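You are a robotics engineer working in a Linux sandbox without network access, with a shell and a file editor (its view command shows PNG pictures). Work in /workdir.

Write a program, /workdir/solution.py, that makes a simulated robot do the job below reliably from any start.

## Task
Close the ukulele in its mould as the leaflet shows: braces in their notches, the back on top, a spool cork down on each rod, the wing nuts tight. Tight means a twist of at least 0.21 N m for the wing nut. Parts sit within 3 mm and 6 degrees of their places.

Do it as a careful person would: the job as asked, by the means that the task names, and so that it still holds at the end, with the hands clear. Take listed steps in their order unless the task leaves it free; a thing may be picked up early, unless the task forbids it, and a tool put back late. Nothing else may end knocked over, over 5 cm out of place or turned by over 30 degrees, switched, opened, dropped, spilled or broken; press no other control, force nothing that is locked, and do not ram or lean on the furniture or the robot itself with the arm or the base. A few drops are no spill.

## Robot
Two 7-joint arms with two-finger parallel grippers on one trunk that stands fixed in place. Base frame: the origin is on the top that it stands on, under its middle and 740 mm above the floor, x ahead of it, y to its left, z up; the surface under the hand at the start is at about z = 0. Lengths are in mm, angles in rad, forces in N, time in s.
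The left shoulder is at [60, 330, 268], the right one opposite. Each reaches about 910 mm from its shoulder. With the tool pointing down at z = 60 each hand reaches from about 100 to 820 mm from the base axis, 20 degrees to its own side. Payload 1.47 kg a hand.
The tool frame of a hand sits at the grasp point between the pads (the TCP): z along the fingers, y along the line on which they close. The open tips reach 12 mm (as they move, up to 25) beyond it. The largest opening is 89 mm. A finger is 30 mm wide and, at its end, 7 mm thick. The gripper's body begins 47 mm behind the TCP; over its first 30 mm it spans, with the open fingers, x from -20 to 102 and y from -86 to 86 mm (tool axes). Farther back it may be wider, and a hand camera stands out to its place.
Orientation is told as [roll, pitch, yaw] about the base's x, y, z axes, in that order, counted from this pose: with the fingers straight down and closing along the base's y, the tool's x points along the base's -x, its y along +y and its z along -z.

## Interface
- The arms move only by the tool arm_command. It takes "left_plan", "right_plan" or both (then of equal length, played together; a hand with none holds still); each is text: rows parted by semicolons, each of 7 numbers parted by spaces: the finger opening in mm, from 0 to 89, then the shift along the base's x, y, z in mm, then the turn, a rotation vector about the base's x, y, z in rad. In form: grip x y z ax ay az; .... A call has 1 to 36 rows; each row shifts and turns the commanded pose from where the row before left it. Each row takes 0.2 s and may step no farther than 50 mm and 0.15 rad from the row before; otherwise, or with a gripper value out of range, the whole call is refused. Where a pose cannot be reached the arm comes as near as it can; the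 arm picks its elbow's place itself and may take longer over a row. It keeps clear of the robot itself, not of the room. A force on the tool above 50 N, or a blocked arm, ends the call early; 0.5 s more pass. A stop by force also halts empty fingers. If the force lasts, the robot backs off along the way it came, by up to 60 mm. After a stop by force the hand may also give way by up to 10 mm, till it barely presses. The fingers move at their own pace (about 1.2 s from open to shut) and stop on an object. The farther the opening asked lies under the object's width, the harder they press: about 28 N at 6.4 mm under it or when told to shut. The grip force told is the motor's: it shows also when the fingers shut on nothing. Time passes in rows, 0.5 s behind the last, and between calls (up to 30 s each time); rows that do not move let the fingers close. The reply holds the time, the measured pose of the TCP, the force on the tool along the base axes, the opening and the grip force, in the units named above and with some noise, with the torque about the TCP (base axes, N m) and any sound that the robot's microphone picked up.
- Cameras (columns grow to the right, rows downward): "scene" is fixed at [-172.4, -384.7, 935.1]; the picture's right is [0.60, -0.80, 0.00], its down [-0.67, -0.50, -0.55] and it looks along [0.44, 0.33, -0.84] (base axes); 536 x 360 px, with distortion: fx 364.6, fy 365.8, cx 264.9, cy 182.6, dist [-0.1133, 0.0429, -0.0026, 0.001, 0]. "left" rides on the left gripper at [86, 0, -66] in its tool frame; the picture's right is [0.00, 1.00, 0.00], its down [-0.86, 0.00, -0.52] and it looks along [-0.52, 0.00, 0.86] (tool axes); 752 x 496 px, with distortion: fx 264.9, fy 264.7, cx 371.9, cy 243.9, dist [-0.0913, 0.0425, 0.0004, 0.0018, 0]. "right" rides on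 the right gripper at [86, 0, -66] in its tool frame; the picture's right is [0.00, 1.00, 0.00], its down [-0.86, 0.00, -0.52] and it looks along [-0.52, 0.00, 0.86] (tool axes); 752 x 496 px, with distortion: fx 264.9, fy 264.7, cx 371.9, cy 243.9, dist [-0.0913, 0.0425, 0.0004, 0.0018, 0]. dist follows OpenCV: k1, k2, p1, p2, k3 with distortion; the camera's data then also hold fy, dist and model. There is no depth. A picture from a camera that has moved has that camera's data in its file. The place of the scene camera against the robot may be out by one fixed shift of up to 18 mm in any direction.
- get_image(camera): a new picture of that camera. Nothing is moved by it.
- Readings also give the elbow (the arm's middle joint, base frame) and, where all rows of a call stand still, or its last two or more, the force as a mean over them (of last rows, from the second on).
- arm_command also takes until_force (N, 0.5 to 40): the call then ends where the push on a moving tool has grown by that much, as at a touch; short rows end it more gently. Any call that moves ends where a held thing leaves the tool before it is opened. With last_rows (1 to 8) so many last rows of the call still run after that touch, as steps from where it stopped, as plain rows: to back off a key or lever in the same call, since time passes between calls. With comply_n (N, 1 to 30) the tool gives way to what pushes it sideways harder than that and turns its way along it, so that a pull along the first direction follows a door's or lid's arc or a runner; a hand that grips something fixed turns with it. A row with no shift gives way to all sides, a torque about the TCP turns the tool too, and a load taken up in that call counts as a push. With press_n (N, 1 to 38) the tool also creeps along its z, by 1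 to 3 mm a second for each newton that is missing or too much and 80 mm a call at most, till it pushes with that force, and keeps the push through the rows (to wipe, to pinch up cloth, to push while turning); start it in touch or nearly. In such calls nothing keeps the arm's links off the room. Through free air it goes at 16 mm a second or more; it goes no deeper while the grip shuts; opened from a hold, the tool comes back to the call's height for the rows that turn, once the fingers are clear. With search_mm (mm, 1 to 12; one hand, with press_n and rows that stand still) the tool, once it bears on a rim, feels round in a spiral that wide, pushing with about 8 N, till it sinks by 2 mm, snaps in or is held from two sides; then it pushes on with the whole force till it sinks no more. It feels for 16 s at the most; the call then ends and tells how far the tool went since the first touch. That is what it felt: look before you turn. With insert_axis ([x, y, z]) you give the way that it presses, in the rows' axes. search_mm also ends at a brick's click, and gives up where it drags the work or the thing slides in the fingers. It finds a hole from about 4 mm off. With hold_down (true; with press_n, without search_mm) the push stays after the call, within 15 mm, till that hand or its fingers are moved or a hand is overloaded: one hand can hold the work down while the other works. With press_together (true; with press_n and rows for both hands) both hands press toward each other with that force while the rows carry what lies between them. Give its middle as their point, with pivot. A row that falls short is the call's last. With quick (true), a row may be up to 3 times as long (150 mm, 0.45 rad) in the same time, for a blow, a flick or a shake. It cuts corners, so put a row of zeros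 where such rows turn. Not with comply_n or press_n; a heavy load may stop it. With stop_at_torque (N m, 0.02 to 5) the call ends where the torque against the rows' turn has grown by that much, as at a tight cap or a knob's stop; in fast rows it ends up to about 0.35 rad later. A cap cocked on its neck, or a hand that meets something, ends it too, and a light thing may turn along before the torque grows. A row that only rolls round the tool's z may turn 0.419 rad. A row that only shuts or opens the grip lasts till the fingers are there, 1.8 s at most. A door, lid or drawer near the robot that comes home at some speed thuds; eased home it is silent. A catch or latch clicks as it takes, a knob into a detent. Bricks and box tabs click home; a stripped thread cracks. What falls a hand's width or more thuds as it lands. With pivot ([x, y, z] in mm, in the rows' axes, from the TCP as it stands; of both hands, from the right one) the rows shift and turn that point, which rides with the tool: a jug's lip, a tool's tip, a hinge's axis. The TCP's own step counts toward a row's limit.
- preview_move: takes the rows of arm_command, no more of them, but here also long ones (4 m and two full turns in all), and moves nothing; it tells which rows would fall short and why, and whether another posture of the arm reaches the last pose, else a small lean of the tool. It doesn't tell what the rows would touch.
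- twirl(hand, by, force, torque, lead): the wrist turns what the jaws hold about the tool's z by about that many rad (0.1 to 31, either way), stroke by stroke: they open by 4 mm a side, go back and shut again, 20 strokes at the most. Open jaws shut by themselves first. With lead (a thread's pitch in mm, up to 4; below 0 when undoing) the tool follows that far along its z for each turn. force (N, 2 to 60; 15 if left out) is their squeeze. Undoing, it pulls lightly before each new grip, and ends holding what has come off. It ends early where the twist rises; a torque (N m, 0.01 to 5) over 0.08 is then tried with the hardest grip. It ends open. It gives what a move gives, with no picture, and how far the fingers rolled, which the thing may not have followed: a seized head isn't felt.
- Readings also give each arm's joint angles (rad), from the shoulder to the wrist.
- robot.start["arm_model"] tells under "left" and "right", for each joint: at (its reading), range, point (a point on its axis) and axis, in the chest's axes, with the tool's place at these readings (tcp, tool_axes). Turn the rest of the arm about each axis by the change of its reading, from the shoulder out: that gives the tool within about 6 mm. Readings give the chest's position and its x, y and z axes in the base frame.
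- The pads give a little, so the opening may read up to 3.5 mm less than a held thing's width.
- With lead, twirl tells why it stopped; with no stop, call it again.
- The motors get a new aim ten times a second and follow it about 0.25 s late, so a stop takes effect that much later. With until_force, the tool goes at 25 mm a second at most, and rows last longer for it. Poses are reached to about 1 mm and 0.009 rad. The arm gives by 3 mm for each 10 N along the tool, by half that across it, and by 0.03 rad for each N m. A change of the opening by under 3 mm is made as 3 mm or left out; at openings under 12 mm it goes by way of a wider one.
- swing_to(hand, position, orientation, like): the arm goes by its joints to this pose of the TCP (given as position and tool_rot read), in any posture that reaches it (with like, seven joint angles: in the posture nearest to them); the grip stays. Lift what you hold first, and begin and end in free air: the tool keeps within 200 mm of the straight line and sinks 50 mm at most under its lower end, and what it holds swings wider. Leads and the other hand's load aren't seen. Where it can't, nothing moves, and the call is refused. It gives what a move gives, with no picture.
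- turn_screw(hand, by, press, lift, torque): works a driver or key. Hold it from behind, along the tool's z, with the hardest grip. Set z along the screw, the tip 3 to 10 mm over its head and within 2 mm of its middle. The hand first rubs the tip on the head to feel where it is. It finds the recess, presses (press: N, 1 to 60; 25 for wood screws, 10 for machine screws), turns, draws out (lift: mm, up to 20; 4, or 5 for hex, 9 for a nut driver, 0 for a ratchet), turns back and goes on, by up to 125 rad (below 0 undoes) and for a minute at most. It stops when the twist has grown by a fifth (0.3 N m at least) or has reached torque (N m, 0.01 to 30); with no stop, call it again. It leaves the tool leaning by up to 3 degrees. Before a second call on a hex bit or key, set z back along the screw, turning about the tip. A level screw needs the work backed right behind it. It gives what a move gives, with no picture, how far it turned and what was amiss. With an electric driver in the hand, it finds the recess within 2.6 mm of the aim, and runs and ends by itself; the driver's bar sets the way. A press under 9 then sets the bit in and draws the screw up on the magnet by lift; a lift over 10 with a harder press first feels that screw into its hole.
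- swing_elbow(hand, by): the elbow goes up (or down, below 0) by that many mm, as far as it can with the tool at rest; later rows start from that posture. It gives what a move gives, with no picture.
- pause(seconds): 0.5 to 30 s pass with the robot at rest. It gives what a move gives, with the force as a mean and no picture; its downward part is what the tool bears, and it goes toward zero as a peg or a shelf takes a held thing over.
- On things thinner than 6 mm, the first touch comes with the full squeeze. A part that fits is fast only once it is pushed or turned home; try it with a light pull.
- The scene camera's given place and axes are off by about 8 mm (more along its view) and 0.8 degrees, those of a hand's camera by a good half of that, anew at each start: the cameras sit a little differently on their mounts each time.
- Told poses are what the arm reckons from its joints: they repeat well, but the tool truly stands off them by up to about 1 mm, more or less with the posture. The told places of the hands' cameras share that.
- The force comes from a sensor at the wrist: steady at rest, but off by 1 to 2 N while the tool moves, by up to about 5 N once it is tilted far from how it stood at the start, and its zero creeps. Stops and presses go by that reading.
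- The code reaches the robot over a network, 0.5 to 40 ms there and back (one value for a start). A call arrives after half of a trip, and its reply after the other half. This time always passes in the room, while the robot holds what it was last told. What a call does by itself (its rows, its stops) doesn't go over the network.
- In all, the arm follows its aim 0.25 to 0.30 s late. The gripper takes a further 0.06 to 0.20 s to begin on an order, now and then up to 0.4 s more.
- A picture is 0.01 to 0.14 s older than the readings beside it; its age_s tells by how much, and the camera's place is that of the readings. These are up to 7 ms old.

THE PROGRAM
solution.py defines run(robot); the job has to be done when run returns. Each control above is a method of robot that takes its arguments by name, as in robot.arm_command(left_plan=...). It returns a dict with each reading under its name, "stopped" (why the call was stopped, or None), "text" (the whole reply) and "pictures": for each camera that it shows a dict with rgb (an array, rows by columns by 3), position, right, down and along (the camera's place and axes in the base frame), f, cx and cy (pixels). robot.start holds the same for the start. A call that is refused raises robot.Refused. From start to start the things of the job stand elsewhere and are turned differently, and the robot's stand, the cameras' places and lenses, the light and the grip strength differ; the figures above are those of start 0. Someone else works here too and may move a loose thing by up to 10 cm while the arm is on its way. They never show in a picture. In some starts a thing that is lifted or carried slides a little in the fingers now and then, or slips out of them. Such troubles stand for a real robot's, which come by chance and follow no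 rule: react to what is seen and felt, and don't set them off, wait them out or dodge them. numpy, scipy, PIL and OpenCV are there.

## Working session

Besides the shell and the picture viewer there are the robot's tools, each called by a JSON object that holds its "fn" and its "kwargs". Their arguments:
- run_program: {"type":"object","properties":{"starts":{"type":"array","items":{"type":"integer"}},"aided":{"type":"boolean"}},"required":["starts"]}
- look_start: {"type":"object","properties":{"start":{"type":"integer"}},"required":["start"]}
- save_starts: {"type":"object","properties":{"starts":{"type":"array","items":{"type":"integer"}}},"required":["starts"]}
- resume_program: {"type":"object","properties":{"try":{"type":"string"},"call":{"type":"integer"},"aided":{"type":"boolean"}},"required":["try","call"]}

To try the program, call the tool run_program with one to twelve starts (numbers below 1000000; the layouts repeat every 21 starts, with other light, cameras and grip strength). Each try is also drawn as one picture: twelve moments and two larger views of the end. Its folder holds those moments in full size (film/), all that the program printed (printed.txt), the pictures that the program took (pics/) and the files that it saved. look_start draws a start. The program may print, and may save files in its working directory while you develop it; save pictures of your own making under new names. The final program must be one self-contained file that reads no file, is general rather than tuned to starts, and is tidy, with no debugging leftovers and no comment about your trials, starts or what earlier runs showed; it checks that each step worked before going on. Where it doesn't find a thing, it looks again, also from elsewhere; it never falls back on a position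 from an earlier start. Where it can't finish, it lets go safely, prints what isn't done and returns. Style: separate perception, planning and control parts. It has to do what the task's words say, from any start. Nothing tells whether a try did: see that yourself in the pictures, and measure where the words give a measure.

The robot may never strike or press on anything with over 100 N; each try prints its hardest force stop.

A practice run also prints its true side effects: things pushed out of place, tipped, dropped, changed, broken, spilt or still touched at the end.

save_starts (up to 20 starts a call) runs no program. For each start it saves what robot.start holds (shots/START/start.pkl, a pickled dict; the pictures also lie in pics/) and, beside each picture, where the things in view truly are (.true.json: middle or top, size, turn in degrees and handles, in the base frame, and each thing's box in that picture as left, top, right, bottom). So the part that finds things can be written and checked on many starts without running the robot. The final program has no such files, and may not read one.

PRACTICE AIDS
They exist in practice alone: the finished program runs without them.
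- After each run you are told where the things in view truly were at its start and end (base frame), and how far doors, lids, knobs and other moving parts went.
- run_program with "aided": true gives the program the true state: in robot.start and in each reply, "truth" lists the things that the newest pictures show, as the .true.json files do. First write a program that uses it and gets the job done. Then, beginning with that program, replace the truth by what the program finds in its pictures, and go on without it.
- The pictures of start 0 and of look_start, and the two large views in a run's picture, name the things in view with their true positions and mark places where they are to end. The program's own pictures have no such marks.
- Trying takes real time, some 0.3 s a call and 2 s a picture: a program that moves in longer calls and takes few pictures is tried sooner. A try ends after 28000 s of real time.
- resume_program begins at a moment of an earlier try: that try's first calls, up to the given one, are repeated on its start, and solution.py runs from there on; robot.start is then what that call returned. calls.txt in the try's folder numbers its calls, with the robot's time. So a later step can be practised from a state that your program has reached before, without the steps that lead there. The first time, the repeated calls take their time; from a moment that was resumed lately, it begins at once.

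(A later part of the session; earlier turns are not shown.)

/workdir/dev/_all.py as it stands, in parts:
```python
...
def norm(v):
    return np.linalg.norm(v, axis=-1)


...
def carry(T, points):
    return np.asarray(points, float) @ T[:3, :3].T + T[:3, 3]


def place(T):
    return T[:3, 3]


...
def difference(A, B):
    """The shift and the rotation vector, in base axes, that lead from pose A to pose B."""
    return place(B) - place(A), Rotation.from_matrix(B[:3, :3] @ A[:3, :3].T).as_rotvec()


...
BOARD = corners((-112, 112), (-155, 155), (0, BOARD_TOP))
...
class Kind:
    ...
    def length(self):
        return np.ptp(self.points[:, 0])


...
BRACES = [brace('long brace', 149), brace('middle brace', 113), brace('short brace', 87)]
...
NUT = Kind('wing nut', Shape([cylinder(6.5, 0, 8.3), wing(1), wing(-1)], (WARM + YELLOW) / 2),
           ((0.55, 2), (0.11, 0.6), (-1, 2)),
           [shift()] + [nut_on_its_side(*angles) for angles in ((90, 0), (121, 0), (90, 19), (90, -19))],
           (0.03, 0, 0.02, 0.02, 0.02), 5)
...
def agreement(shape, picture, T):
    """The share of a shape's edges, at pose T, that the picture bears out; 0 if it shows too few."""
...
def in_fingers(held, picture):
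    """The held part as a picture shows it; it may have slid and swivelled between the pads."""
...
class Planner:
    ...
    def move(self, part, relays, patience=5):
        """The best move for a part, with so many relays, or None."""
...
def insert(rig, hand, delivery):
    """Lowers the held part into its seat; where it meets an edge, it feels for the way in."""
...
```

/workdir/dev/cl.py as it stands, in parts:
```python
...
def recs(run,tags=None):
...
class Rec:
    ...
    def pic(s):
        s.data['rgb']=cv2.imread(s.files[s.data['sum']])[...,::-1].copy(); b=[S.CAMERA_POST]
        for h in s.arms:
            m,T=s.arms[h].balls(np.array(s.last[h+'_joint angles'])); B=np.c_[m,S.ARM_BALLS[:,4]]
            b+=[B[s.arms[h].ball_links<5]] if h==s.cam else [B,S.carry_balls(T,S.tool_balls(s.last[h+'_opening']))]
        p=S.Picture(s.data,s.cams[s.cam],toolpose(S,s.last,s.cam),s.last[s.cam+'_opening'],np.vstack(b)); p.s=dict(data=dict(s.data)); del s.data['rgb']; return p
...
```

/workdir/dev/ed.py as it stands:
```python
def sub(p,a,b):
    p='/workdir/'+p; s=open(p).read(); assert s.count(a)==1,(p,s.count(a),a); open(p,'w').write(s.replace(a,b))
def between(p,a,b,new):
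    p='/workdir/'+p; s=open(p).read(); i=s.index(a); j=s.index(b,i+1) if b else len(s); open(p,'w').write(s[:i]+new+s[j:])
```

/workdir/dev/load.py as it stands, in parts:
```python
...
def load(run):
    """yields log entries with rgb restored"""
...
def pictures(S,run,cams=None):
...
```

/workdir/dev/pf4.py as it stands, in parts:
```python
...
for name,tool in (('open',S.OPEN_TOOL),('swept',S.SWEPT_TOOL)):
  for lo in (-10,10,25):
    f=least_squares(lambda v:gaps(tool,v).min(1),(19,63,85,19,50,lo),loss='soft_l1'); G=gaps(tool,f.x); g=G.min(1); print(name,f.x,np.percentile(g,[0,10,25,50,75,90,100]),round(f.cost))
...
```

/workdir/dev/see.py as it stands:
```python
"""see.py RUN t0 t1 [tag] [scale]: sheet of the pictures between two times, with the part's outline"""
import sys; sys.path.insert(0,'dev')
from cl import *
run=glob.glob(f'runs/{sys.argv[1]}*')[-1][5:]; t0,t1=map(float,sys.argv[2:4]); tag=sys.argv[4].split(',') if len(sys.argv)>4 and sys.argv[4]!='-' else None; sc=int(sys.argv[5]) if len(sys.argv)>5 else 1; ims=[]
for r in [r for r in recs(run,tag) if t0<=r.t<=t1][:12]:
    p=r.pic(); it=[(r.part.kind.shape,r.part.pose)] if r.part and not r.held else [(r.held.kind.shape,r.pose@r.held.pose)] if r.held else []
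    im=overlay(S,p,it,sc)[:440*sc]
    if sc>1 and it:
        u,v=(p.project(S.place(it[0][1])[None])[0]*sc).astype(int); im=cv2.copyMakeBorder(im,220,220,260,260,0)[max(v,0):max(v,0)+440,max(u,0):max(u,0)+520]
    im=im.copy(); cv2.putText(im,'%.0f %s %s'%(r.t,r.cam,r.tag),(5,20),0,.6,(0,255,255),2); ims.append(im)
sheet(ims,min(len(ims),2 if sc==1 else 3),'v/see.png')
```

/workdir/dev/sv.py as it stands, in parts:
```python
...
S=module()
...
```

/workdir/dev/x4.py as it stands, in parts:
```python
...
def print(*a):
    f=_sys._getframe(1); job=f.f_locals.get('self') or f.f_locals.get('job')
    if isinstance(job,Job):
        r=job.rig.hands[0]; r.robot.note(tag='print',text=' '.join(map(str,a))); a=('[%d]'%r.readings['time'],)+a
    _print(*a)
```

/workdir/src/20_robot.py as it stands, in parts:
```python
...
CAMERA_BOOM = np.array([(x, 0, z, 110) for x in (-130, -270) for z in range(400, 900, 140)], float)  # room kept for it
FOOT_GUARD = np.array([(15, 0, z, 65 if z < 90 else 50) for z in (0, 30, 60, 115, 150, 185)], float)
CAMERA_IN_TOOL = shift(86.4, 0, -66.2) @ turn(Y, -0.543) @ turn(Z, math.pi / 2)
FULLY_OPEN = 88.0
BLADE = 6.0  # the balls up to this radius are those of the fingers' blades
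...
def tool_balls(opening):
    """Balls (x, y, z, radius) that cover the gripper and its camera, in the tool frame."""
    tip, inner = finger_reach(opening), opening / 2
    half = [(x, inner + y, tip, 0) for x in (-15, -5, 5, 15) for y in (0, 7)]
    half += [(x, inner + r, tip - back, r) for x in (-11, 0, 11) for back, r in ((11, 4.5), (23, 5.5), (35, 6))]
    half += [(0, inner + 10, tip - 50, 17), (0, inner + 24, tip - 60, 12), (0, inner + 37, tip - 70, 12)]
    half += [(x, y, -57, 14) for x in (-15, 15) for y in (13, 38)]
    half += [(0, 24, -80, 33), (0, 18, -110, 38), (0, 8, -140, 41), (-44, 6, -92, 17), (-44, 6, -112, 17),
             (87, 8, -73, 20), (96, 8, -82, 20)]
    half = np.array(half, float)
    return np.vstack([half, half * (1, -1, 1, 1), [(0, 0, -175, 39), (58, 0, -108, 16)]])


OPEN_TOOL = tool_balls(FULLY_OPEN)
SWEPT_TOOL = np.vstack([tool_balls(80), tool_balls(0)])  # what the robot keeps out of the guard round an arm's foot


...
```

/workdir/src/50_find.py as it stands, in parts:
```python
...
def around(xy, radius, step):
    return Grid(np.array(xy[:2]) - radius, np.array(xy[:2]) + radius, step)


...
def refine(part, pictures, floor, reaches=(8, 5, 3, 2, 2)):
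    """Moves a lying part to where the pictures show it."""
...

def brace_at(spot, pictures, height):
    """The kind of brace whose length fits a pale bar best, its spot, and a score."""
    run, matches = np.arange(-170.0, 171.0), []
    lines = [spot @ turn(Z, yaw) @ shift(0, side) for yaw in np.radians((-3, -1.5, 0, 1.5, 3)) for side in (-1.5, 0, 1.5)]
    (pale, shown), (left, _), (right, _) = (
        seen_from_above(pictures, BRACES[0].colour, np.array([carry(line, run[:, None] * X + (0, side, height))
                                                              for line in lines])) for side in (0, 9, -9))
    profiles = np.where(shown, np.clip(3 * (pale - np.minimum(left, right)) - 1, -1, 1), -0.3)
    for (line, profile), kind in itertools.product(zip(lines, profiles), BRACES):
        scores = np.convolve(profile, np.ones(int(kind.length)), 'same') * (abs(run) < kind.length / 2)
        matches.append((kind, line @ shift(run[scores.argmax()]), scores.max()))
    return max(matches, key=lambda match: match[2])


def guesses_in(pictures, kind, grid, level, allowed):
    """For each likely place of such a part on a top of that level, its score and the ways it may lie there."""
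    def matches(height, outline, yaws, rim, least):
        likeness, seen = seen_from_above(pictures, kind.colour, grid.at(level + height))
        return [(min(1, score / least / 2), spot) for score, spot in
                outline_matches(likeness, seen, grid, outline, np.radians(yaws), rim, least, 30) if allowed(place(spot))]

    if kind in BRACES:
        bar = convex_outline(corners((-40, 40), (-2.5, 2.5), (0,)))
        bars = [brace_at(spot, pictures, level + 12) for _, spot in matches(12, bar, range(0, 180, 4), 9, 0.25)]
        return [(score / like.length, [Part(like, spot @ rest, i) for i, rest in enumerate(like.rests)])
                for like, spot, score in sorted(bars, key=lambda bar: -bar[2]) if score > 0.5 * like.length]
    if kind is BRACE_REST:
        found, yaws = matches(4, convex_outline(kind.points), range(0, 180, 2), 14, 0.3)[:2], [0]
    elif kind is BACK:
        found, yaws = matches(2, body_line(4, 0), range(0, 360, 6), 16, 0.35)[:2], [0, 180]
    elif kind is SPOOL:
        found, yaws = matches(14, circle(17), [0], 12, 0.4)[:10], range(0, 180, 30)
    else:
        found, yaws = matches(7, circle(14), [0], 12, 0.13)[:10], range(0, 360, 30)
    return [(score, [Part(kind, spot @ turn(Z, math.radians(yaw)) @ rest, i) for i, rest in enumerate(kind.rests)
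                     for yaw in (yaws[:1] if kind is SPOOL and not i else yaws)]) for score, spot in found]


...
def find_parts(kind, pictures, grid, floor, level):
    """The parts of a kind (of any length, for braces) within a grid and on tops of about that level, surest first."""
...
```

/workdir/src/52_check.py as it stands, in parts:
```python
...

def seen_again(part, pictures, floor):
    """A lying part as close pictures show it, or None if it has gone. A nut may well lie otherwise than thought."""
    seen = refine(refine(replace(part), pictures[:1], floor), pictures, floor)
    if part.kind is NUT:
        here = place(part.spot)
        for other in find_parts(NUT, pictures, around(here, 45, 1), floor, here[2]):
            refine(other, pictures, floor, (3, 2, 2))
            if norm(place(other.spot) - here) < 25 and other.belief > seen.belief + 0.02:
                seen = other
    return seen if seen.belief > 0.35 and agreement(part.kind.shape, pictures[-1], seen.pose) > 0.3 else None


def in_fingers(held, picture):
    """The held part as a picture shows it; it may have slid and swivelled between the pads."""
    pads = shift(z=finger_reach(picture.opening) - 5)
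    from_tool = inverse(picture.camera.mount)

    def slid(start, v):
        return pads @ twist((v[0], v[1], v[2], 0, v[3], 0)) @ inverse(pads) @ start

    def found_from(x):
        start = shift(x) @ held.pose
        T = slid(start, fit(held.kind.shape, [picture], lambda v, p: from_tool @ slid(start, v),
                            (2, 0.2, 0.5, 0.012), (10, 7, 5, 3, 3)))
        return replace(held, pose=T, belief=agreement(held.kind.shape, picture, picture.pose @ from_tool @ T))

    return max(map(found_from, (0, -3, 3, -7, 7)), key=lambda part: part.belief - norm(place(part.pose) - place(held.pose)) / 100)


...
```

```bash
cd /workdir && export OMP_NUM_THREADS=1 OPENBLAS_NUM_THREADS=1 && python3 dev/lg.py 019_start60 283 334 | cut -c1-170; python3 dev/see.py 019_start60 283 322 pick,come_over_seat,come_down 0.6
```

```text
283.2 r arm 5 g24 d[ 0.5  0.6 45.1] a0.00 until=15 -> [235.9 258.2 114.8] y-1.60 o24.4 F[-0.2 -0.4  0. ] Tz-0.01 
283 snap6 long brace0 [242 249] r c1.3 seat
284.4 r swi  -> [242.3 249.7 120. ] y-1.62 o24.4 F[ 0.  -0.2  0. ] Tz0.00 
   look come_down 138
285.4 r arm 2 g24 d[ -0.2  -0.1 -47.9] a0.00  -> [242.1 249.8  71.8] y-1.62 o24.4 F[-0.4 -0.2  0.2] Tz-0.01 
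   look come_down 140
287.9 r arm 9 g24 d[ -0.1  -3.5 -42.1] a-0.00 until=4 -> [242.3 246.1  29.7] y-1.62 o24.4 F[-0.4 -0.1  0.3] Tz-0.01 
289.3 r arm 1 g0 d[0. 0. 0.] a0.00  -> [242.3 246.1  29.6] y-1.62 o7.1 F[-0.4 -0.1  0.4] Tz-0.01 
290.8 r arm 4 g0 d[ 0.  0. 90.] a0.00  -> [241.  245.7 119.2] y-1.62 o7.1 F[-0.3 -0.2 -0.4] Tz-0.02 
   look pick 144
293.0 r swi  -> [358.5 -19.9 176.9] y3.14 o7.1 F[-0.3 -0.1 -0.1] Tz0.00 
294.0 r arm 2 g0 d[ -0.1  -0.1 -51.9] a0.00  -> [358.3 -19.8 124.8] y3.14 o6.7 F[-0.2  0.  -0.1] Tz0.00 
   look come_over_seat 147
298.3 r arm 18 g0 d[  0.   0. -42.] a0.00 until=3.5 -> [358.4 -19.7  83. ] y-3.14 o7.1 F[-0.4 -1.1  0.3] Tz0.10 
299.0 r arm 1 g0 d[ 0.  0. 21.] a0.00  -> [358.6 -19.2 104.1] y3.14 o7.1 F[-0.3 -0.1 -0.3] Tz0.00 
301.6 r arm 10 g0 d[  0.9  -0.  -21. ] a0.00 until=3.5 -> [359.5 -19.9  83.3] y-3.14 o7.1 F[-0.4 -1.3  0.1] Tz0.10 
302.3 r arm 1 g0 d[ 0.  0. 21.] a0.00  -> [359.6 -19.3 104.6] y3.14 o7.1 F[-0.4 -0.2  0. ] Tz0.01 
304.9 r arm 10 g0 d[ -1.8   0.  -21. ] a0.00 until=3.5 -> [357.9 -19.6  83.9] y3.14 o7.1 F[ 0.1 -0.8  1.7] Tz0.07 
305.6 r arm 1 g0 d[ 0.  0. 21.] a0.00  -> [357.4 -19.5 104.7] y3.14 o7.1 F[-0.4 -0.2  0.1] Tz0.01 
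308.4 r arm 11 g0 d[  2.7  -0.  -21. ] a0.00 until=3.5 -> [360.5 -19.8  83.7] y3.14 o7.1 F[-0.1 -0.1  0. ] Tz0.01 
309.1 r arm 1 g0 d[ 0.  0. 21.] a0.00  -> [360.  -19.9 105.1] y3.14 o7.1 F[-0.4 -0.3 -0.5] Tz0.01 
311.9 r arm 11 g0 d[ -3.6   0.  -21. ] a0.00 until=3.5 -> [357.  -19.4  84.3] y3.14 o7.1 F[ 0.2 -1.1  1.2] Tz0.08 
313.0 r arm 1 g24 d[0. 0. 0.] a0.00  -> [357.  -19.4  84.2] y3.14 o23.9 F[-0.4 -0.2 -0.1] Tz0.01 
314.5 r arm 4 g24 d[ 0.  0. 90.] a0.00  -> [356.3 -19.2 174.5] y3.14 o23.9 F[-0.3  0.3  0.4] Tz0.01 
   look insert 159
318.5 r swi  -> [ 363.6 -137.1  218.5] y-1.52 o23.9 F[ 0.2 -0.2 -0.1] Tz0.02 
   look view 161
321.1 r swi  -> [475.3 -12.9 217.7] y0.05 o23.9 F[ 0.1  0.1 -0.4] Tz-0.01 
   look view 163
323.7 l swi  -> [285.3 460.2 398.7] y-2.62 o23.9 F[-0.4  0.1  0. ] Tz-0.01 
330.3 r swi  -> [351.   98.8 217.8] y1.62 o23.9 F[-0.5  0.1 -0.4] Tz0.03 
   look view 166
333.5 r swi  -> [239.5 -25.3 218.1] y-3.10 o23.9 F[-0.2 -0.2 -0.1] Tz0.03 
   look view 168
334 snap7 back0 [369 334] l c1.5 seatTraceback (most recent call last):
  File "/workdir/dev/see.py", line 4, in <module>
    run=glob.glob(f'runs/{sys.argv[1]}*')[-1][5:]; t0,t1=map(float,sys.argv[2:4]); tag=sys.argv[4].split(',') if len(sys.argv)>4 and sys.argv[4]!='-' else None; sc=int(sys.argv[5]) if len(sys.argv)>5 else 1; ims=[]
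                                                                                                                                                                    ~~~^^^^^^^^^^^^^
ValueError: invalid literal for int() with base 10: '0.6'
```

```bash
cd /workdir && export OMP_NUM_THREADS=1 OPENBLAS_NUM_THREADS=1 && cat dev/see.py; python3 dev/see.py 019_start60 283 300 pick,come_over_seat,come_down 1;  python3 dev/lg.py 019_start80 106 178 | cut -c1-150 | grep -v swi | tail -32
```

```text
"""see.py RUN t0 t1 [tag] [scale]: sheet of the pictures between two times, with the part's outline"""
import sys; sys.path.insert(0,'dev')
from cl import *
run=glob.glob(f'runs/{sys.argv[1]}*')[-1][5:]; t0,t1=map(float,sys.argv[2:4]); tag=sys.argv[4].split(',') if len(sys.argv)>4 and sys.argv[4]!='-' else None; sc=int(sys.argv[5]) if len(sys.argv)>5 else 1; ims=[]
for r in [r for r in recs(run,tag) if t0<=r.t<=t1][:12]:
    p=r.pic(); it=[(r.part.kind.shape,r.part.pose)] if r.part and not r.held else [(r.held.kind.shape,r.pose@r.held.pose)] if r.held else []
    im=overlay(S,p,it,sc)[:440*sc]
    if sc>1 and it:
        u,v=(p.project(S.place(it[0][1])[None])[0]*sc).astype(int); im=cv2.copyMakeBorder(im,220,220,260,260,0)[max(v,0):max(v,0)+440,max(u,0):max(u,0)+520]
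    im=im.copy(); cv2.putText(im,'%.0f %s %s'%(r.t,r.cam,r.tag),(5,20),0,.6,(0,255,255),2); ims.append(im)
sheet(ims,min(len(ims),2 if sc==1 else 3),'v/see.png')
137.5 l arm 1 g24 d[0. 0. 0.] a0.00  -> [389.3 520.1 397.6] y-2.62 o24.0 F[0.  0.3 0. ] Tz-0.01 
   look come_down 61
145.8 l arm 2 g24 d[  0.   -0.  -47.7] a-0.00  -> [141.9 758.8  70.1] y-1.39 o24.0 F[-0.2  0.1  0.2] Tz-0.01 
   look come_down 63
148.4 l arm 9 g24 d[  0.4   0.7 -42.6] a-0.00 until=4 -> [142.5 759.5  28.1] y-1.40 o24.0 F[0.1 0.3 0.3] Tz-0.01 
149.7 l arm 1 g0 d[0. 0. 0.] a0.00  -> [142.5 759.5  28. ] y-1.40 o7.1 F[0.1 0.3 0.4] Tz-0.01 
151.2 l arm 4 g0 d[ 0.  0. 90.] a0.00  -> [142.1 758.9 118.1] y-1.40 o7.1 F[0.3 0.  0. ] Tz0.00 
   look pick 67
154.1 l arm 2 g0 d[  0.5  -0.2 -50.9] a-0.00  -> [358.4 506.2 124.6] y-3.14 o6.8 F[0.3 0.1 0. ] Tz-0.02 
   look come_over_seat 70
158.3 l arm 18 g0 d[  0.   0. -42.] a0.00 until=3.5 -> [358.1 505.8  82.1] y-3.14 o6.8 F[0.1 0.1 0.3] Tz0.00 
159.1 l arm 1 g0 d[ 0.  0. 21.] a0.00  -> [358.  506.1 103.2] y-3.14 o6.8 F[ 0.3  0.2 -0.1] Tz-0.01 
161.6 l arm 10 g0 d[  0.9   0.  -21. ] a0.00 until=3.5 -> [359.3 505.9  82.2] y-3.14 o6.8 F[0.3 0.2 0. ] Tz0.00 
162.3 l arm 1 g0 d[ 0.  0. 21.] a0.00  -> [358.9 505.9 103.4] y-3.14 o6.8 F[0.3 0.4 0.1] Tz-0.01 
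164.9 l arm 10 g0 d[ -1.8  -0.  -21. ] a0.00 until=3.5 -> [357.4 506.   82.1] y-3.14 o6.8 F[0.3 0.8 0. ] Tz0.00 
165.6 l arm 1 g0 d[ 0.  0. 21.] a0.00  -> [356.9 506.3 103.5] y-3.14 o6.8 F[0.3 0.3 0. ] Tz0.00 
168.3 l arm 11 g0 d[  2.7   0.  -21. ] a0.00 until=3.5 -> [360.5 506.   82.8] y-3.14 o6.8 F[0.1 0.5 0.3] Tz0.00 
169.1 l arm 1 g0 d[ 0.  0. 21.] a0.00  -> [360.1 506.1 103.8] y-3.14 o6.8 F[0.5 0.5 0.3] Tz0.00 
171.8 l arm 11 g0 d[ -3.6  -0.  -21. ] a0.00 until=3.5 -> [356.6 506.3  83.1] y-3.14 o6.8 F[ 0.1 -0.2  0. ] Tz0.00 
172.6 l arm 1 g0 d[ 0.  0. 21.] a0.00  -> [355.9 505.8 104.4] y-3.14 o6.8 F[ 0.2  0.1 -0.3] Tz0.00 
175.1 l arm 10 g0 d[  1.8   0.8 -21. ] a0.00 until=3.5 -> [358.5 506.9  83.7] y-3.14 o6.8 F[0.2 0.3 0.3] Tz0.00 
176.2 l arm 1 g24 d[0. 0. 0.] a0.00  -> [358.6 506.9  83.7] y-3.14 o24.0 F[0.1 0.3 0.3] Tz-0.01 
177.7 l arm 4 g24 d[ 0.  0. 90.] a0.00  -> [357.6 506.5 173.2] y-3.14 o24.0 F[0.2 0.4 0. ] Tz-0.01 
   look insert 84
178 snap1 middle brace0 [159 586] l c1.3 seat
```

View /workdir/v/see.png

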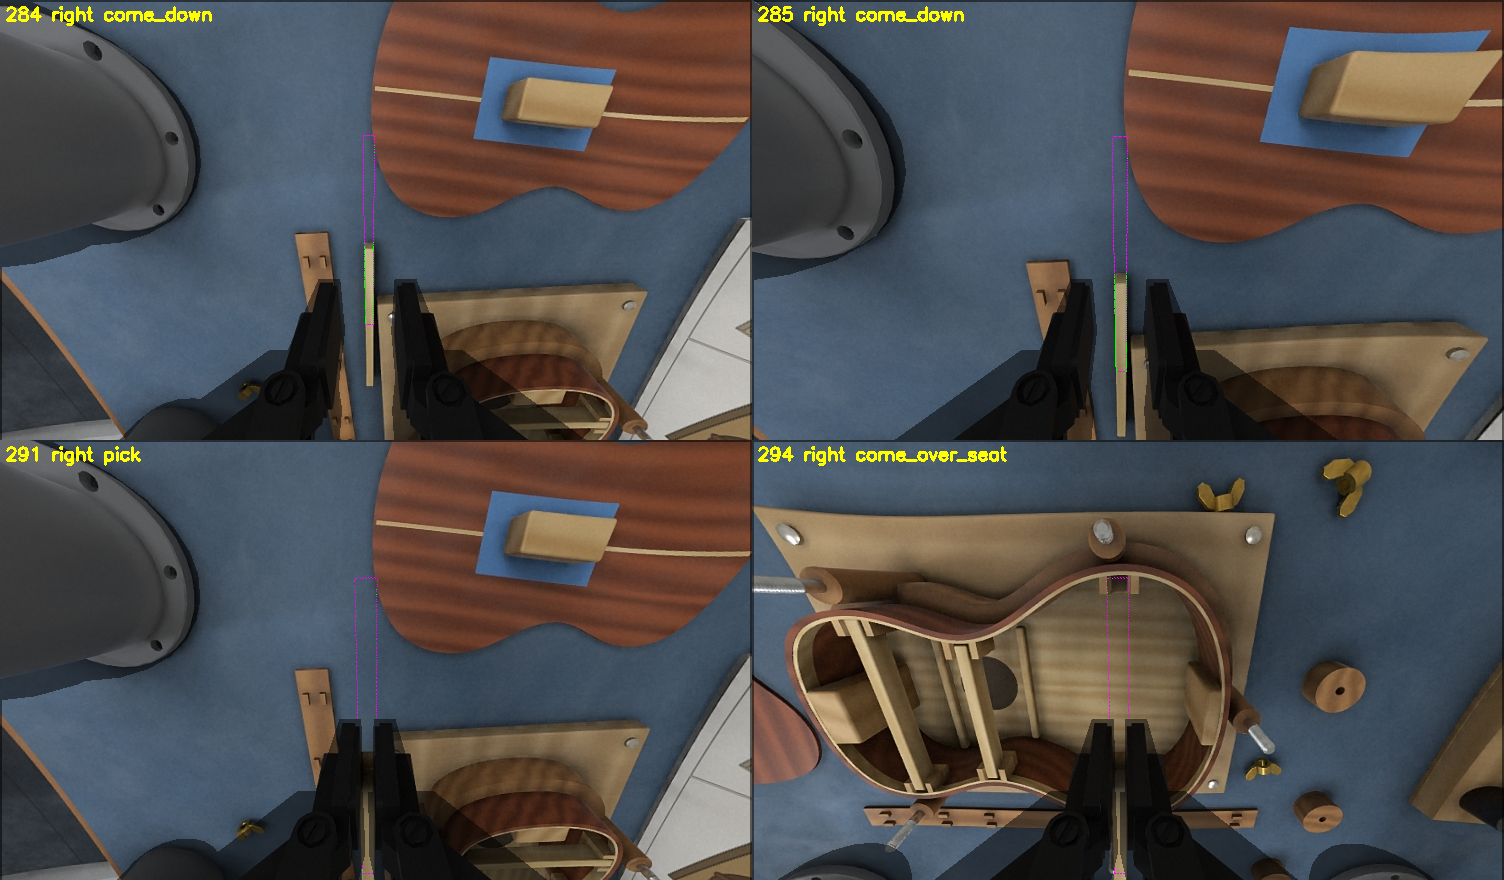

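```bash
cd /workdir && export OMP_NUM_THREADS=1 OPENBLAS_NUM_THREADS=1
cat > dev/slips.py <<'E'
import sys,pickle,numpy as np,glob
np.set_printoptions(precision=0,suppress=True,linewidth=200)
for d in sorted(glob.glob('runs/01[5-9]*')+glob.glob('runs/02[014-9]*')+glob.glob('runs/0[3-9]*')):
    try: L=pickle.load(open(d+'/log.pkl','rb'))
    except Exception: continue
    st={}; what=''; mould=None; holds=0
    for name,kw,r,_ in L:
        if name=='note':
            if kw['tag']=='move': what=kw['what']
            if kw['tag']=='snap': mould=kw['snap']['mould'][:2,3]
            continue
        if name not in('arm_command','swing_to') or 'time' not in r: continue
        h=kw.get('hand') or ('left' if 'left_plan' in kw else 'right'); o=r[h+'_opening']; p=np.array(r[h+'_position']); g=float(kw[h+'_plan'].split()[0]) if name=='arm_command' else None
        if g==0 and h not in st and o>1.5: st[h]=[r['time'],p,0,p,o]
        elif h in st:
            if g: del st[h]
            elif o<1.5:
                t0,p0,n,pl,o0=st.pop(h); print(d[5:],what[:22],'call %d %s dt %.1f'%(n+1,name[:3],r['time']-t0),'last',pl-p0,'now',p-p0,'to mould',None if mould is None else p[:2]-mould,(r['stopped'] or '')[-40:])
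            else: st[h][2]+=1; st[h][3]=p
E
python3 dev/slips.py | cut -c1-190
```

```text
017_start44 wing nut0 [318 300] r  call 1 arm dt 1.6 last [0. 0. 0.] now [-0.  0. 89.] to mould [-40. 259.] e commanded pose is now the measured one
017_start44 wing nut1 [ 574 -318]  call 3 swi dt 5.2 last [-65.  66. 113.] now [-136.  110.   89.] to mould [  83. -249.] e commanded pose is now the measured one
017_start49 wing nut1 [111  -9] r  call 1 arm dt 1.0 last [0. 0. 0.] now [-3. -2. 36.] to mould [-251.  -50.] e commanded pose is now the measured one
017_start50 wing nut0 [358 310] l  call 1 arm dt 1.4 last [0. 0. 0.] now [-0. -0. 80.] to mould [ -1. 269.] e commanded pose is now the measured one
017_start50 wing nut0 [358 310] l  call 2 swi dt 3.9 last [ 0.  0. 90.] now [  12. -124.  128.] to mould [ 11. 148.] e commanded pose is now the measured one
017_start50 wing nut1 [482 334] l  call 2 swi dt 3.4 last [-0. -0. 91.] now [-15. -16.  74.] to mould [128. 287.] e commanded pose is now the measured one
017_start50 wing nut1 [344 267] l  call 3 swi dt 8.0 last [-22.  34.  80.] now [35. 62. 86.] to mould [  2. 279.] e commanded pose is now the measured one
018_start54 wing nut1 [483 138] l  call 3 swi dt 5.8 last [ -8. 376. 134.] now [-293.  517.   68.] to mould None e commanded pose is now the measured one
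019_start61 wing nut0 [308 410] l  call 1 arm dt 1.6 last [0. 0. 0.] now [-6. -2. -2.] to mould [ -11. -148.] e commanded pose is now the measured one
019_start64 long brace0 [240  24]  call 1 arm dt 1.6 last [0. 0. 0.] now [ 0.  1. 90.] to mould [-128.  -46.] 
019_start76 wing nut4 [ 431 -186]  call 1 arm dt 1.2 last [0. 0. 0.] now [-2.  0. 64.] to mould [  93. -234.] e commanded pose is now the measured one
019_start78 wing nut3 [376 251] l  call 2 swi dt 3.7 last [-0.  0. 91.] now [-34.  13.  69.] to mould [ 45. 292.] e commanded pose is now the measured one
019_start78 wing nut4 [372 268] l  call 2 swi dt 4.6 last [-1.  0. 87.] now [ 3. 20. 72.] to mould [ 73. 277.] e commanded pose is now the measured one
019_start78 wing nut3 [368 253] l  call 4 arm dt 8.5 last [-34. -64.  94.] now [-34. -64.  37.] to mould [ 38. 216.] e commanded pose is now the measured one
019_start79 wing nut0 [ 439 -116]  call 1 arm dt 1.1 last [0. 0. 0.] now [ 0. -9. -3.] to mould [110. -63.] e commanded pose is now the measured one
019_start79 wing nut4 [399 424] l  call 1 arm dt 1.0 last [0. 0. 0.] now [-2.  0. 41.] to mould [ 62. 290.] e commanded pose is now the measured one
019_start80 middle brace0 [159 586 call 24 swi dt 37.2 last [205. -25. 135.] now [-68. 120.  92.] to mould [-269.  219.] e commanded pose is now the measured one
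019_start80 middle brace0 [ 78 664 call 23 swi dt 34.0 last [ 282. -106.  135.] now [ 93.  -4. 104.] to mould [-187.  176.] e commanded pose is now the measured one
019_start80 long brace0 [ 78 744]  call 1 arm dt 1.5 last [0. 0. 0.] now [-0. -0. 90.] to mould [-281.  261.] e commanded pose is now the measured one
019_start80 long brace0 [ 68 704]  call 25 arm dt 34.8 last [-1. -2. 90.] now [-0. -2. 31.] to mould [-289.  219.] e commanded pose is now the measured one
021_start46 wing nut1 [ 126 -232]  call 1 arm dt 0.9 last [0. 0. 0.] now [-1.  1. 20.] to mould None e commanded pose is now the measured one
021_start46 wing nut4 [ 230 -135]  call 3 arm dt 6.2 last [-75.  30.  93.] now [-76.  29.  33.] to mould None e commanded pose is now the measured one
021_start48 wing nut3 [103 -65] l  call 2 swi dt 3.2 last [-0.  0. 90.] now [119. -67.  74.] to mould None e commanded pose is now the measured one
021_start51 wing nut2 [ 570 -341]  call 1 arm dt 1.1 last [0. 0. 0.] now [-4. -0. 49.] to mould None e commanded pose is now the measured one
```

```bash
cd /workdir && export OMP_NUM_THREADS=1 OPENBLAS_NUM_THREADS=1 && cat > dev/if1.py <<'E'
import sys; sys.path.insert(0,'dev')
from cl import *
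import collections
B=collections.defaultdict(list)
for run in sys.argv[1:]:
    try: R=recs(run,['pick','come_over_seat','pass_on'])
    except Exception as e: continue
    for r in R:
        if not r.held or r.held.kind is S.NUT: continue
        s=S.in_fingers(r.held,r.pic()); o,a=S.difference(r.held.pose,s.pose); k=(r.held.kind.name.split()[-1],r.tag,r.move['what'].split()[-1]=='seat'); B[k].append(s.belief)
        if s.belief<0.6 or abs(o).max()>2.5 or abs(a[1])>0.04: print(run[2:],int(r.t),r.held.kind.name[:6],r.tag[:4],r.move['what'].split()[-1],'b%.2f dx%.1f dz%.1f a%.2f'%(s.belief,o[0],o[2],a[1]),end=' | ')
print()
for k,v in B.items(): print(k,len(v),np.percentile(v,[0,5,20,50,100]).round(2))
E
python3 -W ignore dev/if1.py 024_start41 024_start60 019_start60 019_start61 019_start64 019_start74 019_start75 019_start76 019_start78 019_start79 017_start43 017_start44 017_start45 017_start46 017_start47 017_start49 017_start50 017_start51 017_start52
```

```text
4_start41 151 short  pick seat b0.00 dx0.0 dz0.0 a0.00 | 4_start41 154 short  come seat b0.37 dx-3.4 dz-0.1 a0.00 | 9_start60 165 middle come seat b0.48 dx-0.2 dz0.1 a0.01 | 9_start60 290 long b pick seat b0.15 dx-2.0 dz-0.4 a-0.01 | 9_start60 294 long b come seat b0.17 dx2.2 dz-0.1 a-0.00 | 9_start60 590 spool come seat b0.42 dx0.1 dz0.0 a0.01 | 9_start61 157 long b come seat b0.35 dx1.9 dz-0.0 a-0.01 | 9_start61 199 short  come seat b0.53 dx0.7 dz-0.0 a-0.01 | 9_start61 348 middle pass pass b0.50 dx-1.2 dz-0.1 a-0.01 | 9_start61 382 middle come seat b0.38 dx0.2 dz0.3 a0.01 | 9_start61 445 spool pick seat b0.32 dx0.3 dz0.4 a0.01 | 9_start61 474 spool come seat b0.54 dx-0.9 dz0.5 a-0.00 | 9_start61 494 spool pick seat b0.43 dx1.0 dz0.4 a0.01 | 9_start61 497 spool come seat b0.31 dx0.3 dz0.6 a0.00 | 9_start61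 548 spool come seat b0.42 dx0.2 dz-0.3 a0.01 | 9_start64 164 middle come seat b0.49 dx0.5 dz0.2 a0.01 | 9_start64 191 short  come seat b0.53 dx0.4 dz-0.2 a0.00 | 9_start74 170 long b pick seat b0.58 dx-0.1 dz0.0 a-0.00 | 9_start74 173 long b come seat b0.36 dx0.7 dz0.1 a-0.02 | 9_start74 207 short  come seat b0.56 dx0.6 dz0.3 a0.00 | 9_start74 231 middle come seat b0.58 dx3.2 dz-0.1 a0.01 | 9_start74 393 spool pick seat b0.00 dx0.2 dz0.2 a-0.00 | 9_start74 398 spool come seat b0.55 dx0.5 dz0.0 a0.00 | 9_start75 170 long b come seat b0.36 dx2.3 dz0.1 a-0.00 | 9_start75 202 middle come seat b0.46 dx0.1 dz0.5 a0.02 | 9_start75 240 short  come seat b0.46 dx-0.0 dz-0.0 a-0.00 | 9_start75 330 spool pick seat b0.59 dx1.2 dz-0.2 a0.00 | 9_start75 333 spool come seat b0.48 dx-0.2 dz0.1 a0.01 | 9_start75 357 spool come seat b0.41 dx0.0 dz0.3 a0.01 | 9_start76 167 short  come seat b0.49 dx-0.9 dz0.1 a-0.01 | 9_start76 191 long b come seat b0.43 dx0.1 dz0.2 a0.00 | 9_start76 234 middle come seat b0.52 dx1.2 dz0.0 a-0.01 | 9_start76 285 spool pick seat b0.45 dx-0.0 dz0.5 a0.00 | 9_start78 171 middle come seat b0.57 dx-0.0 dz0.2 a-0.00 | 9_start78 212 short  pick seat b0.55 dx-1.2 dz-0.0 a-0.01 | 9_start78 219 short  come seat b0.36 dx0.2 dz-0.2 a-0.01 | 9_start78 252 long b come seat b0.51 dx2.0 dz-0.1 a-0.02 | 9_start78 348 spool come seat b0.25 dx0.2 dz-0.2 a0.00 | 9_start78 382 spool come seat b0.34 dx1.8 dz-1.0 a-0.00 | 9_start79 158 middle come seat b0.52 dx-0.1 dz0.1 a-0.00 | 9_start79 208 long b come seat b0.46 dx0.1 dz0.1 a-0.01 | 9_start79 238 short  come seat b0.44 dx1.3 dz0.1 a0.01 | 9_start79 458 spool come seat b0.93 dx2.8 dz-0.1 a0.00 | 7_start43 160 short  come seat b0.51 dx0.5 dz-0.0 a0.00 | 7_start43 204 middle come seat b0.57 dx0.4 dz-0.1 a-0.00 | 7_start44 177 long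 b come seat b0.38 dx0.1 dz0.1 a-0.00 | 7_start44 211 short  come seat b0.53 dx0.4 dz-0.2 a-0.01 | 7_start44 235 middle come seat b0.47 dx-0.2 dz0.1 a-0.00 | 7_start44 334 spool come seat b0.55 dx-0.1 dz-0.0 a-0.01 | 7_start44 383 spool pick seat b0.48 dx0.7 dz-0.0 a0.00 | 7_start45 152 long b come seat b0.44 dx1.1 dz-0.1 a-0.01 | 7_start45 175 middle come seat b0.36 dx-0.6 dz0.1 a0.01 | 7_start45 206 short  come seat b0.53 dx0.8 dz-0.4 a0.01 | 7_start45 368 spool come seat b0.36 dx0.3 dz0.6 a0.01 | 7_start46 147 short  come seat b0.55 dx0.6 dz0.3 a0.01 | 7_start46 185 middle come seat b0.49 dx0.8 dz-0.1 a0.00 | 7_start47 156 long b come seat b0.43 dx0.0 dz-0.1 a0.01 | 7_start47 228 middle come seat b0.54 dx-0.3 dz0.1 a-0.01 | 7_start47 391 spool come seat b0.40 dx-0.2 dz0.3 a0.01 | 7_start47 422 spool come seat b0.33 dx-0.9 dz0.7 a0.01 | 7_start49 156 long b come seat b0.44 dx1.0 dz0.2 a-0.01 | 7_start49 207 short  pick carry b0.17 dx-3.4 dz-0.2 a-0.00 | 7_start50 153 short  come seat b0.59 dx0.7 dz-0.0 a0.00 | 7_start50 203 middle come seat b0.54 dx-0.3 dz0.3 a-0.01 | 7_start50 232 long b come seat b0.55 dx0.1 dz-0.0 a-0.01 | 7_start50 408 spool come seat b0.54 dx1.1 dz-0.5 a0.01 | 7_start51 190 middle come seat b0.59 dx0.5 dz0.0 a0.00 | 7_start51 230 short  come seat b0.58 dx0.7 dz0.1 a0.01 | 7_start51 291 long b pick seat b0.38 dx-5.9 dz-0.1 a0.01 | 7_start51 295 long b come seat b0.09 dx0.7 dz0.0 a-0.00 | 7_start51 359 long b come seat b0.49 dx0.2 dz0.1 a-0.00 | 7_start51 455 spool come seat b0.48 dx-0.4 dz0.5 a0.00 | 7_start51 499 spool pick seat b0.00 dx0.0 dz0.0 a0.00 | 7_start52 153 middle come seat b0.41 dx0.3 dz-0.2 a0.00 | 7_start52 172 long b come seat b0.32 dx5.6 dz0.2 a-0.03 | 7_start52 204 short  come seat b0.24 dx-0.0 dz-0.4 a-0.01 | 7_start52 256 spool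 pick seat b0.00 dx-0.1 dz0.1 a-0.00 | 7_start52 314 spool come seat b0.52 dx-0.8 dz0.5 a0.01 | 7_start52 339 spool come seat b0.32 dx-0.4 dz0.5 a0.01 | 
('brace', 'pick', True) 50 [0.   0.45 0.74 0.89 0.99]
('brace', 'come_over_seat', True) 50 [0.09 0.28 0.38 0.49 0.67]
('spool', 'pick', True) 72 [0.   0.38 0.64 0.84 1.  ]
('back', 'pick', True) 15 [0.67 0.72 0.81 0.84 0.94]
('back', 'come_over_seat', True) 15 [0.78 0.81 0.83 0.88 0.93]
('spool', 'come_over_seat', True) 71 [0.25 0.34 0.54 0.76 1.  ]
('brace', 'pick', False) 3 [0.17 0.22 0.38 0.7  0.87]
('brace', 'pass_on', False) 1 [0.5 0.5 0.5 0.5 0.5]
```

```bash
cd /workdir && export OMP_NUM_THREADS=1 OPENBLAS_NUM_THREADS=1 && cat runs/024_start64/printed.txt | head -12; python3 dev/lg.py 024_start64 | head -3; python3 dev/lg.py 024_start64 100 215 | grep -v "swi\|look" | cut -c1-200 | grep -B1 -A1 "until=8" | head -12; ls runs/024_start64/film
```

```text
[('long brace', array([240.,  24.])), ('spool', array([ 127., -244.])), ('spool', array([  49., -185.]))]
112 spool [  49. -185.] seat c1.4 pitch -0
  held 37.4
167 spool [ 127. -244.] seat c3.7 pitch -29
  held 36.0
187 long brace [240.  24.] slide c0.8 pitch 0
201 long brace [240.  24.] slide c0.8 pitch 0
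!! the long brace does not slide on
214 long brace [240.  51.] slide c1.3 pitch 0
223 long brace [239.  51.] slide c1.1 pitch 0
!! the fingers are not at the long brace as planned
238 long brace [238.  51.] slide c1.8 pitch 0
112 snap0 spool0 [  49 -185] l c1.7 seat
167 snap1 spool0 [ 127 -244] l c4.0 seat
188 snap2 long brace0 [240  24] r c11.2 slide
207.6 r arm 9 g0 d[  0.3   0.8 -41. ] a0.00 until=4 -> [226.1 -61.5  35.7] y-0.01 o0.0 F[0.1 0.  0.1] Tz0.00 
209.8 r arm 19 g0 d[  3.1 200.    0. ] a0.00 until=8 -> [225.9 -34.9  38. ] y-0.01 o0.0 F[-1.2  0.5  3.2] Tz0.02  the force on the tool changed by as much as was asked; the 
210.7 r arm 1 g0 d[-0. -2.  0.] a0.00  -> [226.2 -36.5  37.9] y-0.01 o0.0 F[-0.9  0.3  5.2] Tz0.02 
00_0s.png
01_24s.png
02_44s.png
03_74s.png
04_95s.png
05_147s.png
06_173s.png
07_219s.png
08_259s.png
09_323s.png
10_378s.png
11_466s.png
```

```bash
cd /workdir && export OMP_NUM_THREADS=1 OPENBLAS_NUM_THREADS=1 && python3 dev/lg.py 024_start64 205 330 | grep "until=[48]\|snap" | cut -c1-125 | head -24; python3 - <<'E'
import sys; sys.path.insert(0,'dev')
from cl import *
R=recs('024_start64',['come_down'])
for r in R:
    if r.t>195 and r.t<330 and r.truth:
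        for t in r.truth:
            if 'long' in str(t.get('name','')): print(int(r.t),{k:v for k,v in t.items() if k in('middle','top','turn')},end=' ')
print(); print(S.carry(R[-1].snap['mould'],np.c_[S.RODS,np.zeros(5)]).round(1)[:,:2].tolist(), S.carry(R[-1].snap['mould'],S.BOARD[::2]).round(1)[:,:2].tolist())
E
```

```text
207.6 r arm 9 g0 d[  0.3   0.8 -41. ] a0.00 until=4 -> [226.1 -61.5  35.7] y-0.01 o0.0 F[0.1 0.  0.1] Tz0.00 
209.8 r arm 19 g0 d[  3.1 200.    0. ] a0.00 until=8 -> [225.9 -34.9  38. ] y-0.01 o0.0 F[-1.2  0.5  3.2] Tz0.02  the force o
215 snap4 long brace0 [240  51] r c10.7 slide
224 snap5 long brace0 [239  51] r c11.6 slide
231.9 r arm 9 g0 d[ -0.2  -0.9 -42.2] a0.00 until=4 -> [227.3 -35.7  37.7] y0.01 o0.0 F[-0.1 -0.3  1. ] Tz-0.01  the force on
238 snap6 long brace0 [238  51] l c12.1 slide
256 snap7 long brace0 [240  45] l c12.0 slide
262.8 l arm 9 g0 d[ -0.6   0.4 -41.3] a-0.00 until=4 -> [228.3 -41.5  34.6] y0.01 o0.0 F[-0.3  0.2 -0.2] Tz0.02 
265.4 l arm 19 g0 d[ -3.4 200.    0. ] a0.00 until=8 -> [227.9  -3.9  37.6] y0.01 o0.0 F[-1.   0.2  3.8] Tz0.02  the force on
270 snap8 long brace0 [240  83] r c10.5 slide
297 snap9 long brace0 [240  76] l c12.1 slide
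316 snap10 long brace0 [239  76] r c11.9 slide
196 {} 197 {} 204 {} 205 {} 218 {} 219 {} 228 {} 229 {} 250 {} 251 {} 259 {} 260 {} 279 {} 280 {} 306 {} 307 {} 327 {} 328 {} 
[[430.5, 118.9], [285.9, 118.8], [449.0, -14.7], [267.6, -14.8], [358.4, -90.7]] [[246.4, -114.6], [246.1, 195.4], [470.4, -114.3], [470.1, 195.7]]
```

```bash
cd /workdir && cp -r src bak/src_ctx13a && cat > /tmp/e1.py <<'E'
import sys; sys.path.insert(0,'dev')
from ed import *
sub('src/20_robot.py',"FOOT_GUARD = np.array([(15, 0, z, 65 if z < 90 else 50) for z in (0, 30, 60, 115, 150, 185)], float)\n",
"FOOT_GUARD = ((17, 62, 35, 85), (11, 51, 85, 260))  # drums that the robot keeps its tools out of: x, radius, from, to\n")
sub('src/20_robot.py',"""    half += [(0, 24, -80, 33), (0, 18, -110, 38), (0, 8, -140, 41), (-44, 6, -92, 17), (-44, 6, -112, 17),
             (87, 8, -73, 20), (96, 8, -82, 20)]""","""    half += [(0, 24, -80, 33), (0, 18, -110, 38), (0, 8, -140, 41), (87, 8, -73, 20), (96, 8, -82, 20)]
    half += [(-29, 12, -68, 14), (-44, 10, -82, 17), (-44, 6, -97, 17), (-44, 6, -112, 17)]""")
sub('src/20_robot.py',"SWEPT_TOOL = np.vstack([tool_balls(80), tool_balls(0)])  # what the robot keeps out of the guard round an arm's foot\n",
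"""SWEPT_TOOL = np.vstack([tool_balls(80), tool_balls(0)])  # the robot reckons with all the room that its fingers can take
SWEPT_TOOL[:, 3] += np.where(SWEPT_TOOL[:, 3] > BLADE, -3, 3)
""")
E
python3 /tmp/e1.py && sed -i 's/for lo in (-10,10,25)/for lo in (35,)/; /abs(x)>8/s/>8/>99/' dev/pf4.py && OMP_NUM_THREADS=1 python3 dev/pf4.py | awk 'NR<3 || $0 ~ /\] [0-9][0-9]+ \[/'
```

```text
372
open [17.4 63.2 67.4 13.6 51.4 43.3] [-15.6  -8.1  -3.   -0.1   4.4  14.9  30. ] 1929
[ 96.   8. -82.  17.] 79 [-4.7  1.5 16.6]
[15.  7. 24.  3.] 20 [1.7 3.7 4.1]
[ 87.   8. -73.  17.] 18 [-5.  -1.1 20.7]
[11. 44.  4.  8.] 12 [-4.9 -1.4  2.6]
[15. 47. 15.  3.] 32 [-5.9 -0.5  2.2]
[  0.  77. -55.   9.] 75 [-7.6 -2.9 16.1]
[-15.  47.  15.   3.] 30 [-5.9 -1.   2.2]
[-44.  10. -82.  14.] 31 [-1.9  6.8  9.7]
```

```bash
cd /workdir && OMP_NUM_THREADS=1 python3 dev/pf4.py | grep "^swept"; cat dev/dry.py | head -60
```

```text
swept [13.7 61.9 94.2  9.5 53.3 33.4] [-7.6 -3.9 -2.5 -0.1  3.4  6.1 20.7] 945
"""dry.py N: runs the dev solution's job on a kinematic fake (no contact, stale pictures) to catch slips of the pen"""
import sys,pickle,importlib.util,numpy as np,glob,os,time
from scipy.spatial.transform import Rotation as Rot
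spec=importlib.util.spec_from_file_location('sol','/workdir/solution.py'); S=importlib.util.module_from_spec(spec); sys.modules['sol']=S; spec.loader.exec_module(S)
n=int(sys.argv[1])
class F:
    class Refused(Exception): pass
    def __init__(s):
        s.start=pickle.load(open(f'/workdir/shots/{n%21}/start.pkl','rb')); s.st={k:v for k,v in s.start.items() if k!='pictures'}; s.tw=0; s.calls=0
    def H(s,h): return [x for x in job.rig.hands if x.name==h][0]
    def put(s,h,T):
        s.st[h+'_position']=S.place(T); s.st[h+'_tool_rot']=Rot.from_matrix((T@S.POINTING_DOWN)[:3,:3]).as_euler('xyz')
    def swing_to(s,hand,position,orientation,like):
        s.st.update({hand+'_joint angles':like,hand+'_position':position,hand+'_tool_rot':orientation,'stopped':None}); return dict(s.st)
    def pause(s,seconds): return dict(s.st)
    def get_image(s,camera):
        H=s.H(camera); C=H.told_pose@H.camera.mount; return dict(pictures={camera:dict(s.start['pictures'][camera],position=C[:3,3],right=C[:3,0],down=C[:3,1],along=C[:3,2])})
    def arm_command(s,left_plan=None,right_plan=None,until_force=None,stop_at_torque=None,**kw):
        h='left' if left_plan else 'right'; H=s.H(h); rows=np.array([r.split() for r in (left_plan or right_plan).split(';')],float); T=H.told_aim; q=H.joints; s.st['stopped']=None
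        assert len(rows)<=36 and (S.norm(rows[:,1:4])<=50).all() and all(S.norm(r[4:])<=(.419 if abs(S.unit(r[4:])@T[:3,2])>.99 else .15) for r in rows),rows
        for r in rows:
            T=S.pose(S.place(T)+r[1:4],Rot.from_rotvec(r[4:]).as_matrix()@T[:3,:3]); Q=H.arm.postures(T,margin=0.02)
            if len(Q): q=Q[S.norm(Q-q).argmin()]
        f=sys._getframe(1); names={}
        while f: names[f.f_code.co_name]=f.f_locals; f=f.f_back
        if until_force and ('insert' in names or 'start_nut' in names or 'lay' in names or 'drag' in names): T=S.shift(z=4)@T; s.st['stopped']='force'
        if 'thread_holds' in names: T=H.told_pose
        if stop_at_torque and names.get('run_down',{}).get('_',9)>2: s.st['stopped']='torque'; T=T@S.turn(S.Z,-1); Q=H.arm.postures(T,margin=0.02); q=Q[S.norm(Q-q).argmin()]
        s.tw=s.tw-.9*rows[:,6].sum() if 'tighten' in names else 0
        s.st[h+'_ft_torque']=[0,0,s.tw]; s.st[h+'_mean force']=[0,0,-6 if rows[0,3]==2.5 else 0]
        g=rows[-1,0]
        if g>0: s.st[h+'_opening']=g
        elif 'close_on' in names: s.st[h+'_opening']=names['close_on']['grasp'].width
        elif not H.held: s.st[h+'_opening']=13.7
        s.put(h,T); s.st[h+'_joint angles']=q; return dict(s.st)
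rob=S._Rec(F()); job=S.Job(rob); rig=job.rig
st=pickle.load(open(sorted(glob.glob(f'/workdir/runs/*_start{n}/state.pkl'))[-1],'rb'))
rig.mould,rig.bench.carved,rig.bench.mat_views=st['mould'],st['carved'],st['mat_views']
rig.parts=[S.Part(S._KINDS[k],T,r) for k,T,r,b in st['parts']]
for p in rig.parts: rig.bench.take_out(p,[])
rig.update_space()
_fit=S.fit; S.fit=lambda *a,**k:_fit(*a,**k)*0; _ag=S.agreement; S.agreement=lambda *a,**k:_ag(*a,**k)*0+.9
t=time.time(); job.work(); job.retire(); print('calls',len([l for l in rob.log if l[0]!='note']),'pics',sum(l[0]=='get_image' for l in rob.log),round(time.time()-t),'s')
s=[l[1]['snap'] for l in rob.log if l[1].get('tag')=='snap'][3]; S._restore(S._Rec(F()),s); print(len(pickle.dumps(s)))
```

```bash
cd /workdir && cat > /tmp/e2.py <<'E'
import sys; sys.path.insert(0,'dev')
from ed import *
sub('src/20_robot.py',"((17, 62, 35, 85), (11, 51, 85, 260))","((14, 62, 33, 94), (10, 53, 94, 260))")
# perception
sub('src/50_find.py','def brace_at(spot, pictures, height):','def brace_at(spot, pictures, height, kinds):')
sub('src/50_find.py','zip(lines, profiles), BRACES):','zip(lines, profiles), kinds):')
sub('src/50_find.py','brace_at(spot, pictures, level + 12) for','brace_at(spot, pictures, level + 12, BRACES) for')
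between('src/52_check.py','def seen_again','def in_fingers','''def seen_again(part, pictures, floor):
    """A lying part as close pictures show it, or None if it has gone.

    A nut may well lie otherwise than thought, and a brace elsewhere along its length."""
    seen, here, others = refine(refine(replace(part), pictures[:1], floor), pictures, floor), place(part.spot), []
    if part.kind is NUT:
        others = [refine(other, pictures, floor, (3, 2, 2))
                  for other in find_parts(NUT, pictures, around(here, 45, 1), floor, here[2])
                  if norm(place(other.spot) - here) < 25]
    elif part.kind in BRACES:
        rest = part.kind.rests[part.rest]
        spot = brace_at(seen.spot, pictures, 2 * place(rest)[2], [part.kind])[1]
        others = [refine(replace(part, pose=spot @ rest), pictures, floor)]
    for other in others:
        if other.belief > seen.belief + 0.02:
            seen = other
    return seen if seen.belief > 0.35 and agreement(part.kind.shape, pictures[-1], seen.pose) > 0.3 else None


''')
E
cat dev/ed.py; python3 /tmp/e2.py; sed -n 1,40p src/52_check.py | grep -c "def in_fingers"; python3 - <<'E'
import pickle
L=pickle.load(open('/workdir/runs/019_start60/log.pkl','rb'))
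for n,kw,r,t in L:
    if n=='get_image' and r.get('truth'): print([x for x in r['truth'] if 'brace' in str(x)][:2]); break
E
cat dev/tru.py | head -20
```

```text
def sub(p,a,b):
    p='/workdir/'+p; s=open(p).read(); assert s.count(a)==1,(p,s.count(a),a); open(p,'w').write(s.replace(a,b))
def between(p,a,b,new):
    p='/workdir/'+p; s=open(p).read(); i=s.index(a); j=s.index(b,i+1) if b else len(s); open(p,'w').write(s[:i]+new+s[j:])
1
[{'name': 'middle brace', 'centre': [132.0, 164.0, 7.0], 'size': [7.0, 113.0, 13.0], 'yaw': 31.0, 'tilt': 0, 'foot_top_z': [0.0, 13.0]}, {'name': 'short brace', 'centre': [173.0, -84.0, 10.0], 'size': [7.0, 87.0, 13.0], 'yaw': -89.0, 'tilt': 4, 'foot_top_z': [0.0, 19.0]}]
"""nt.py RUN: estimate against truth at each pick look"""
import sys; sys.path.insert(0,'dev')
from cl import *
run=glob.glob(f'runs/{sys.argv[1]}*')[-1][5:]; name=sys.argv[2]; seen=set()
for r in recs(run,['pick']):
    if r.part and name in r.part.kind.name and r.truth:
        things=r.truth['things'] if isinstance(r.truth,dict) else r.truth
        p=S.place(r.part.pose); c=[t for t in things if name in t['name']]
        if not c: continue
        t=min(c,key=lambda t:np.linalg.norm(np.array(t['centre'][:2])-p[:2]))
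        if r.held or id(r.move) not in seen: print('%.0f'%r.t,'HELD' if r.held else r.move['what'],{k:v for k,v in t.items() if k not in('name','box','size','handles')})
        seen.add(id(r.move))
```

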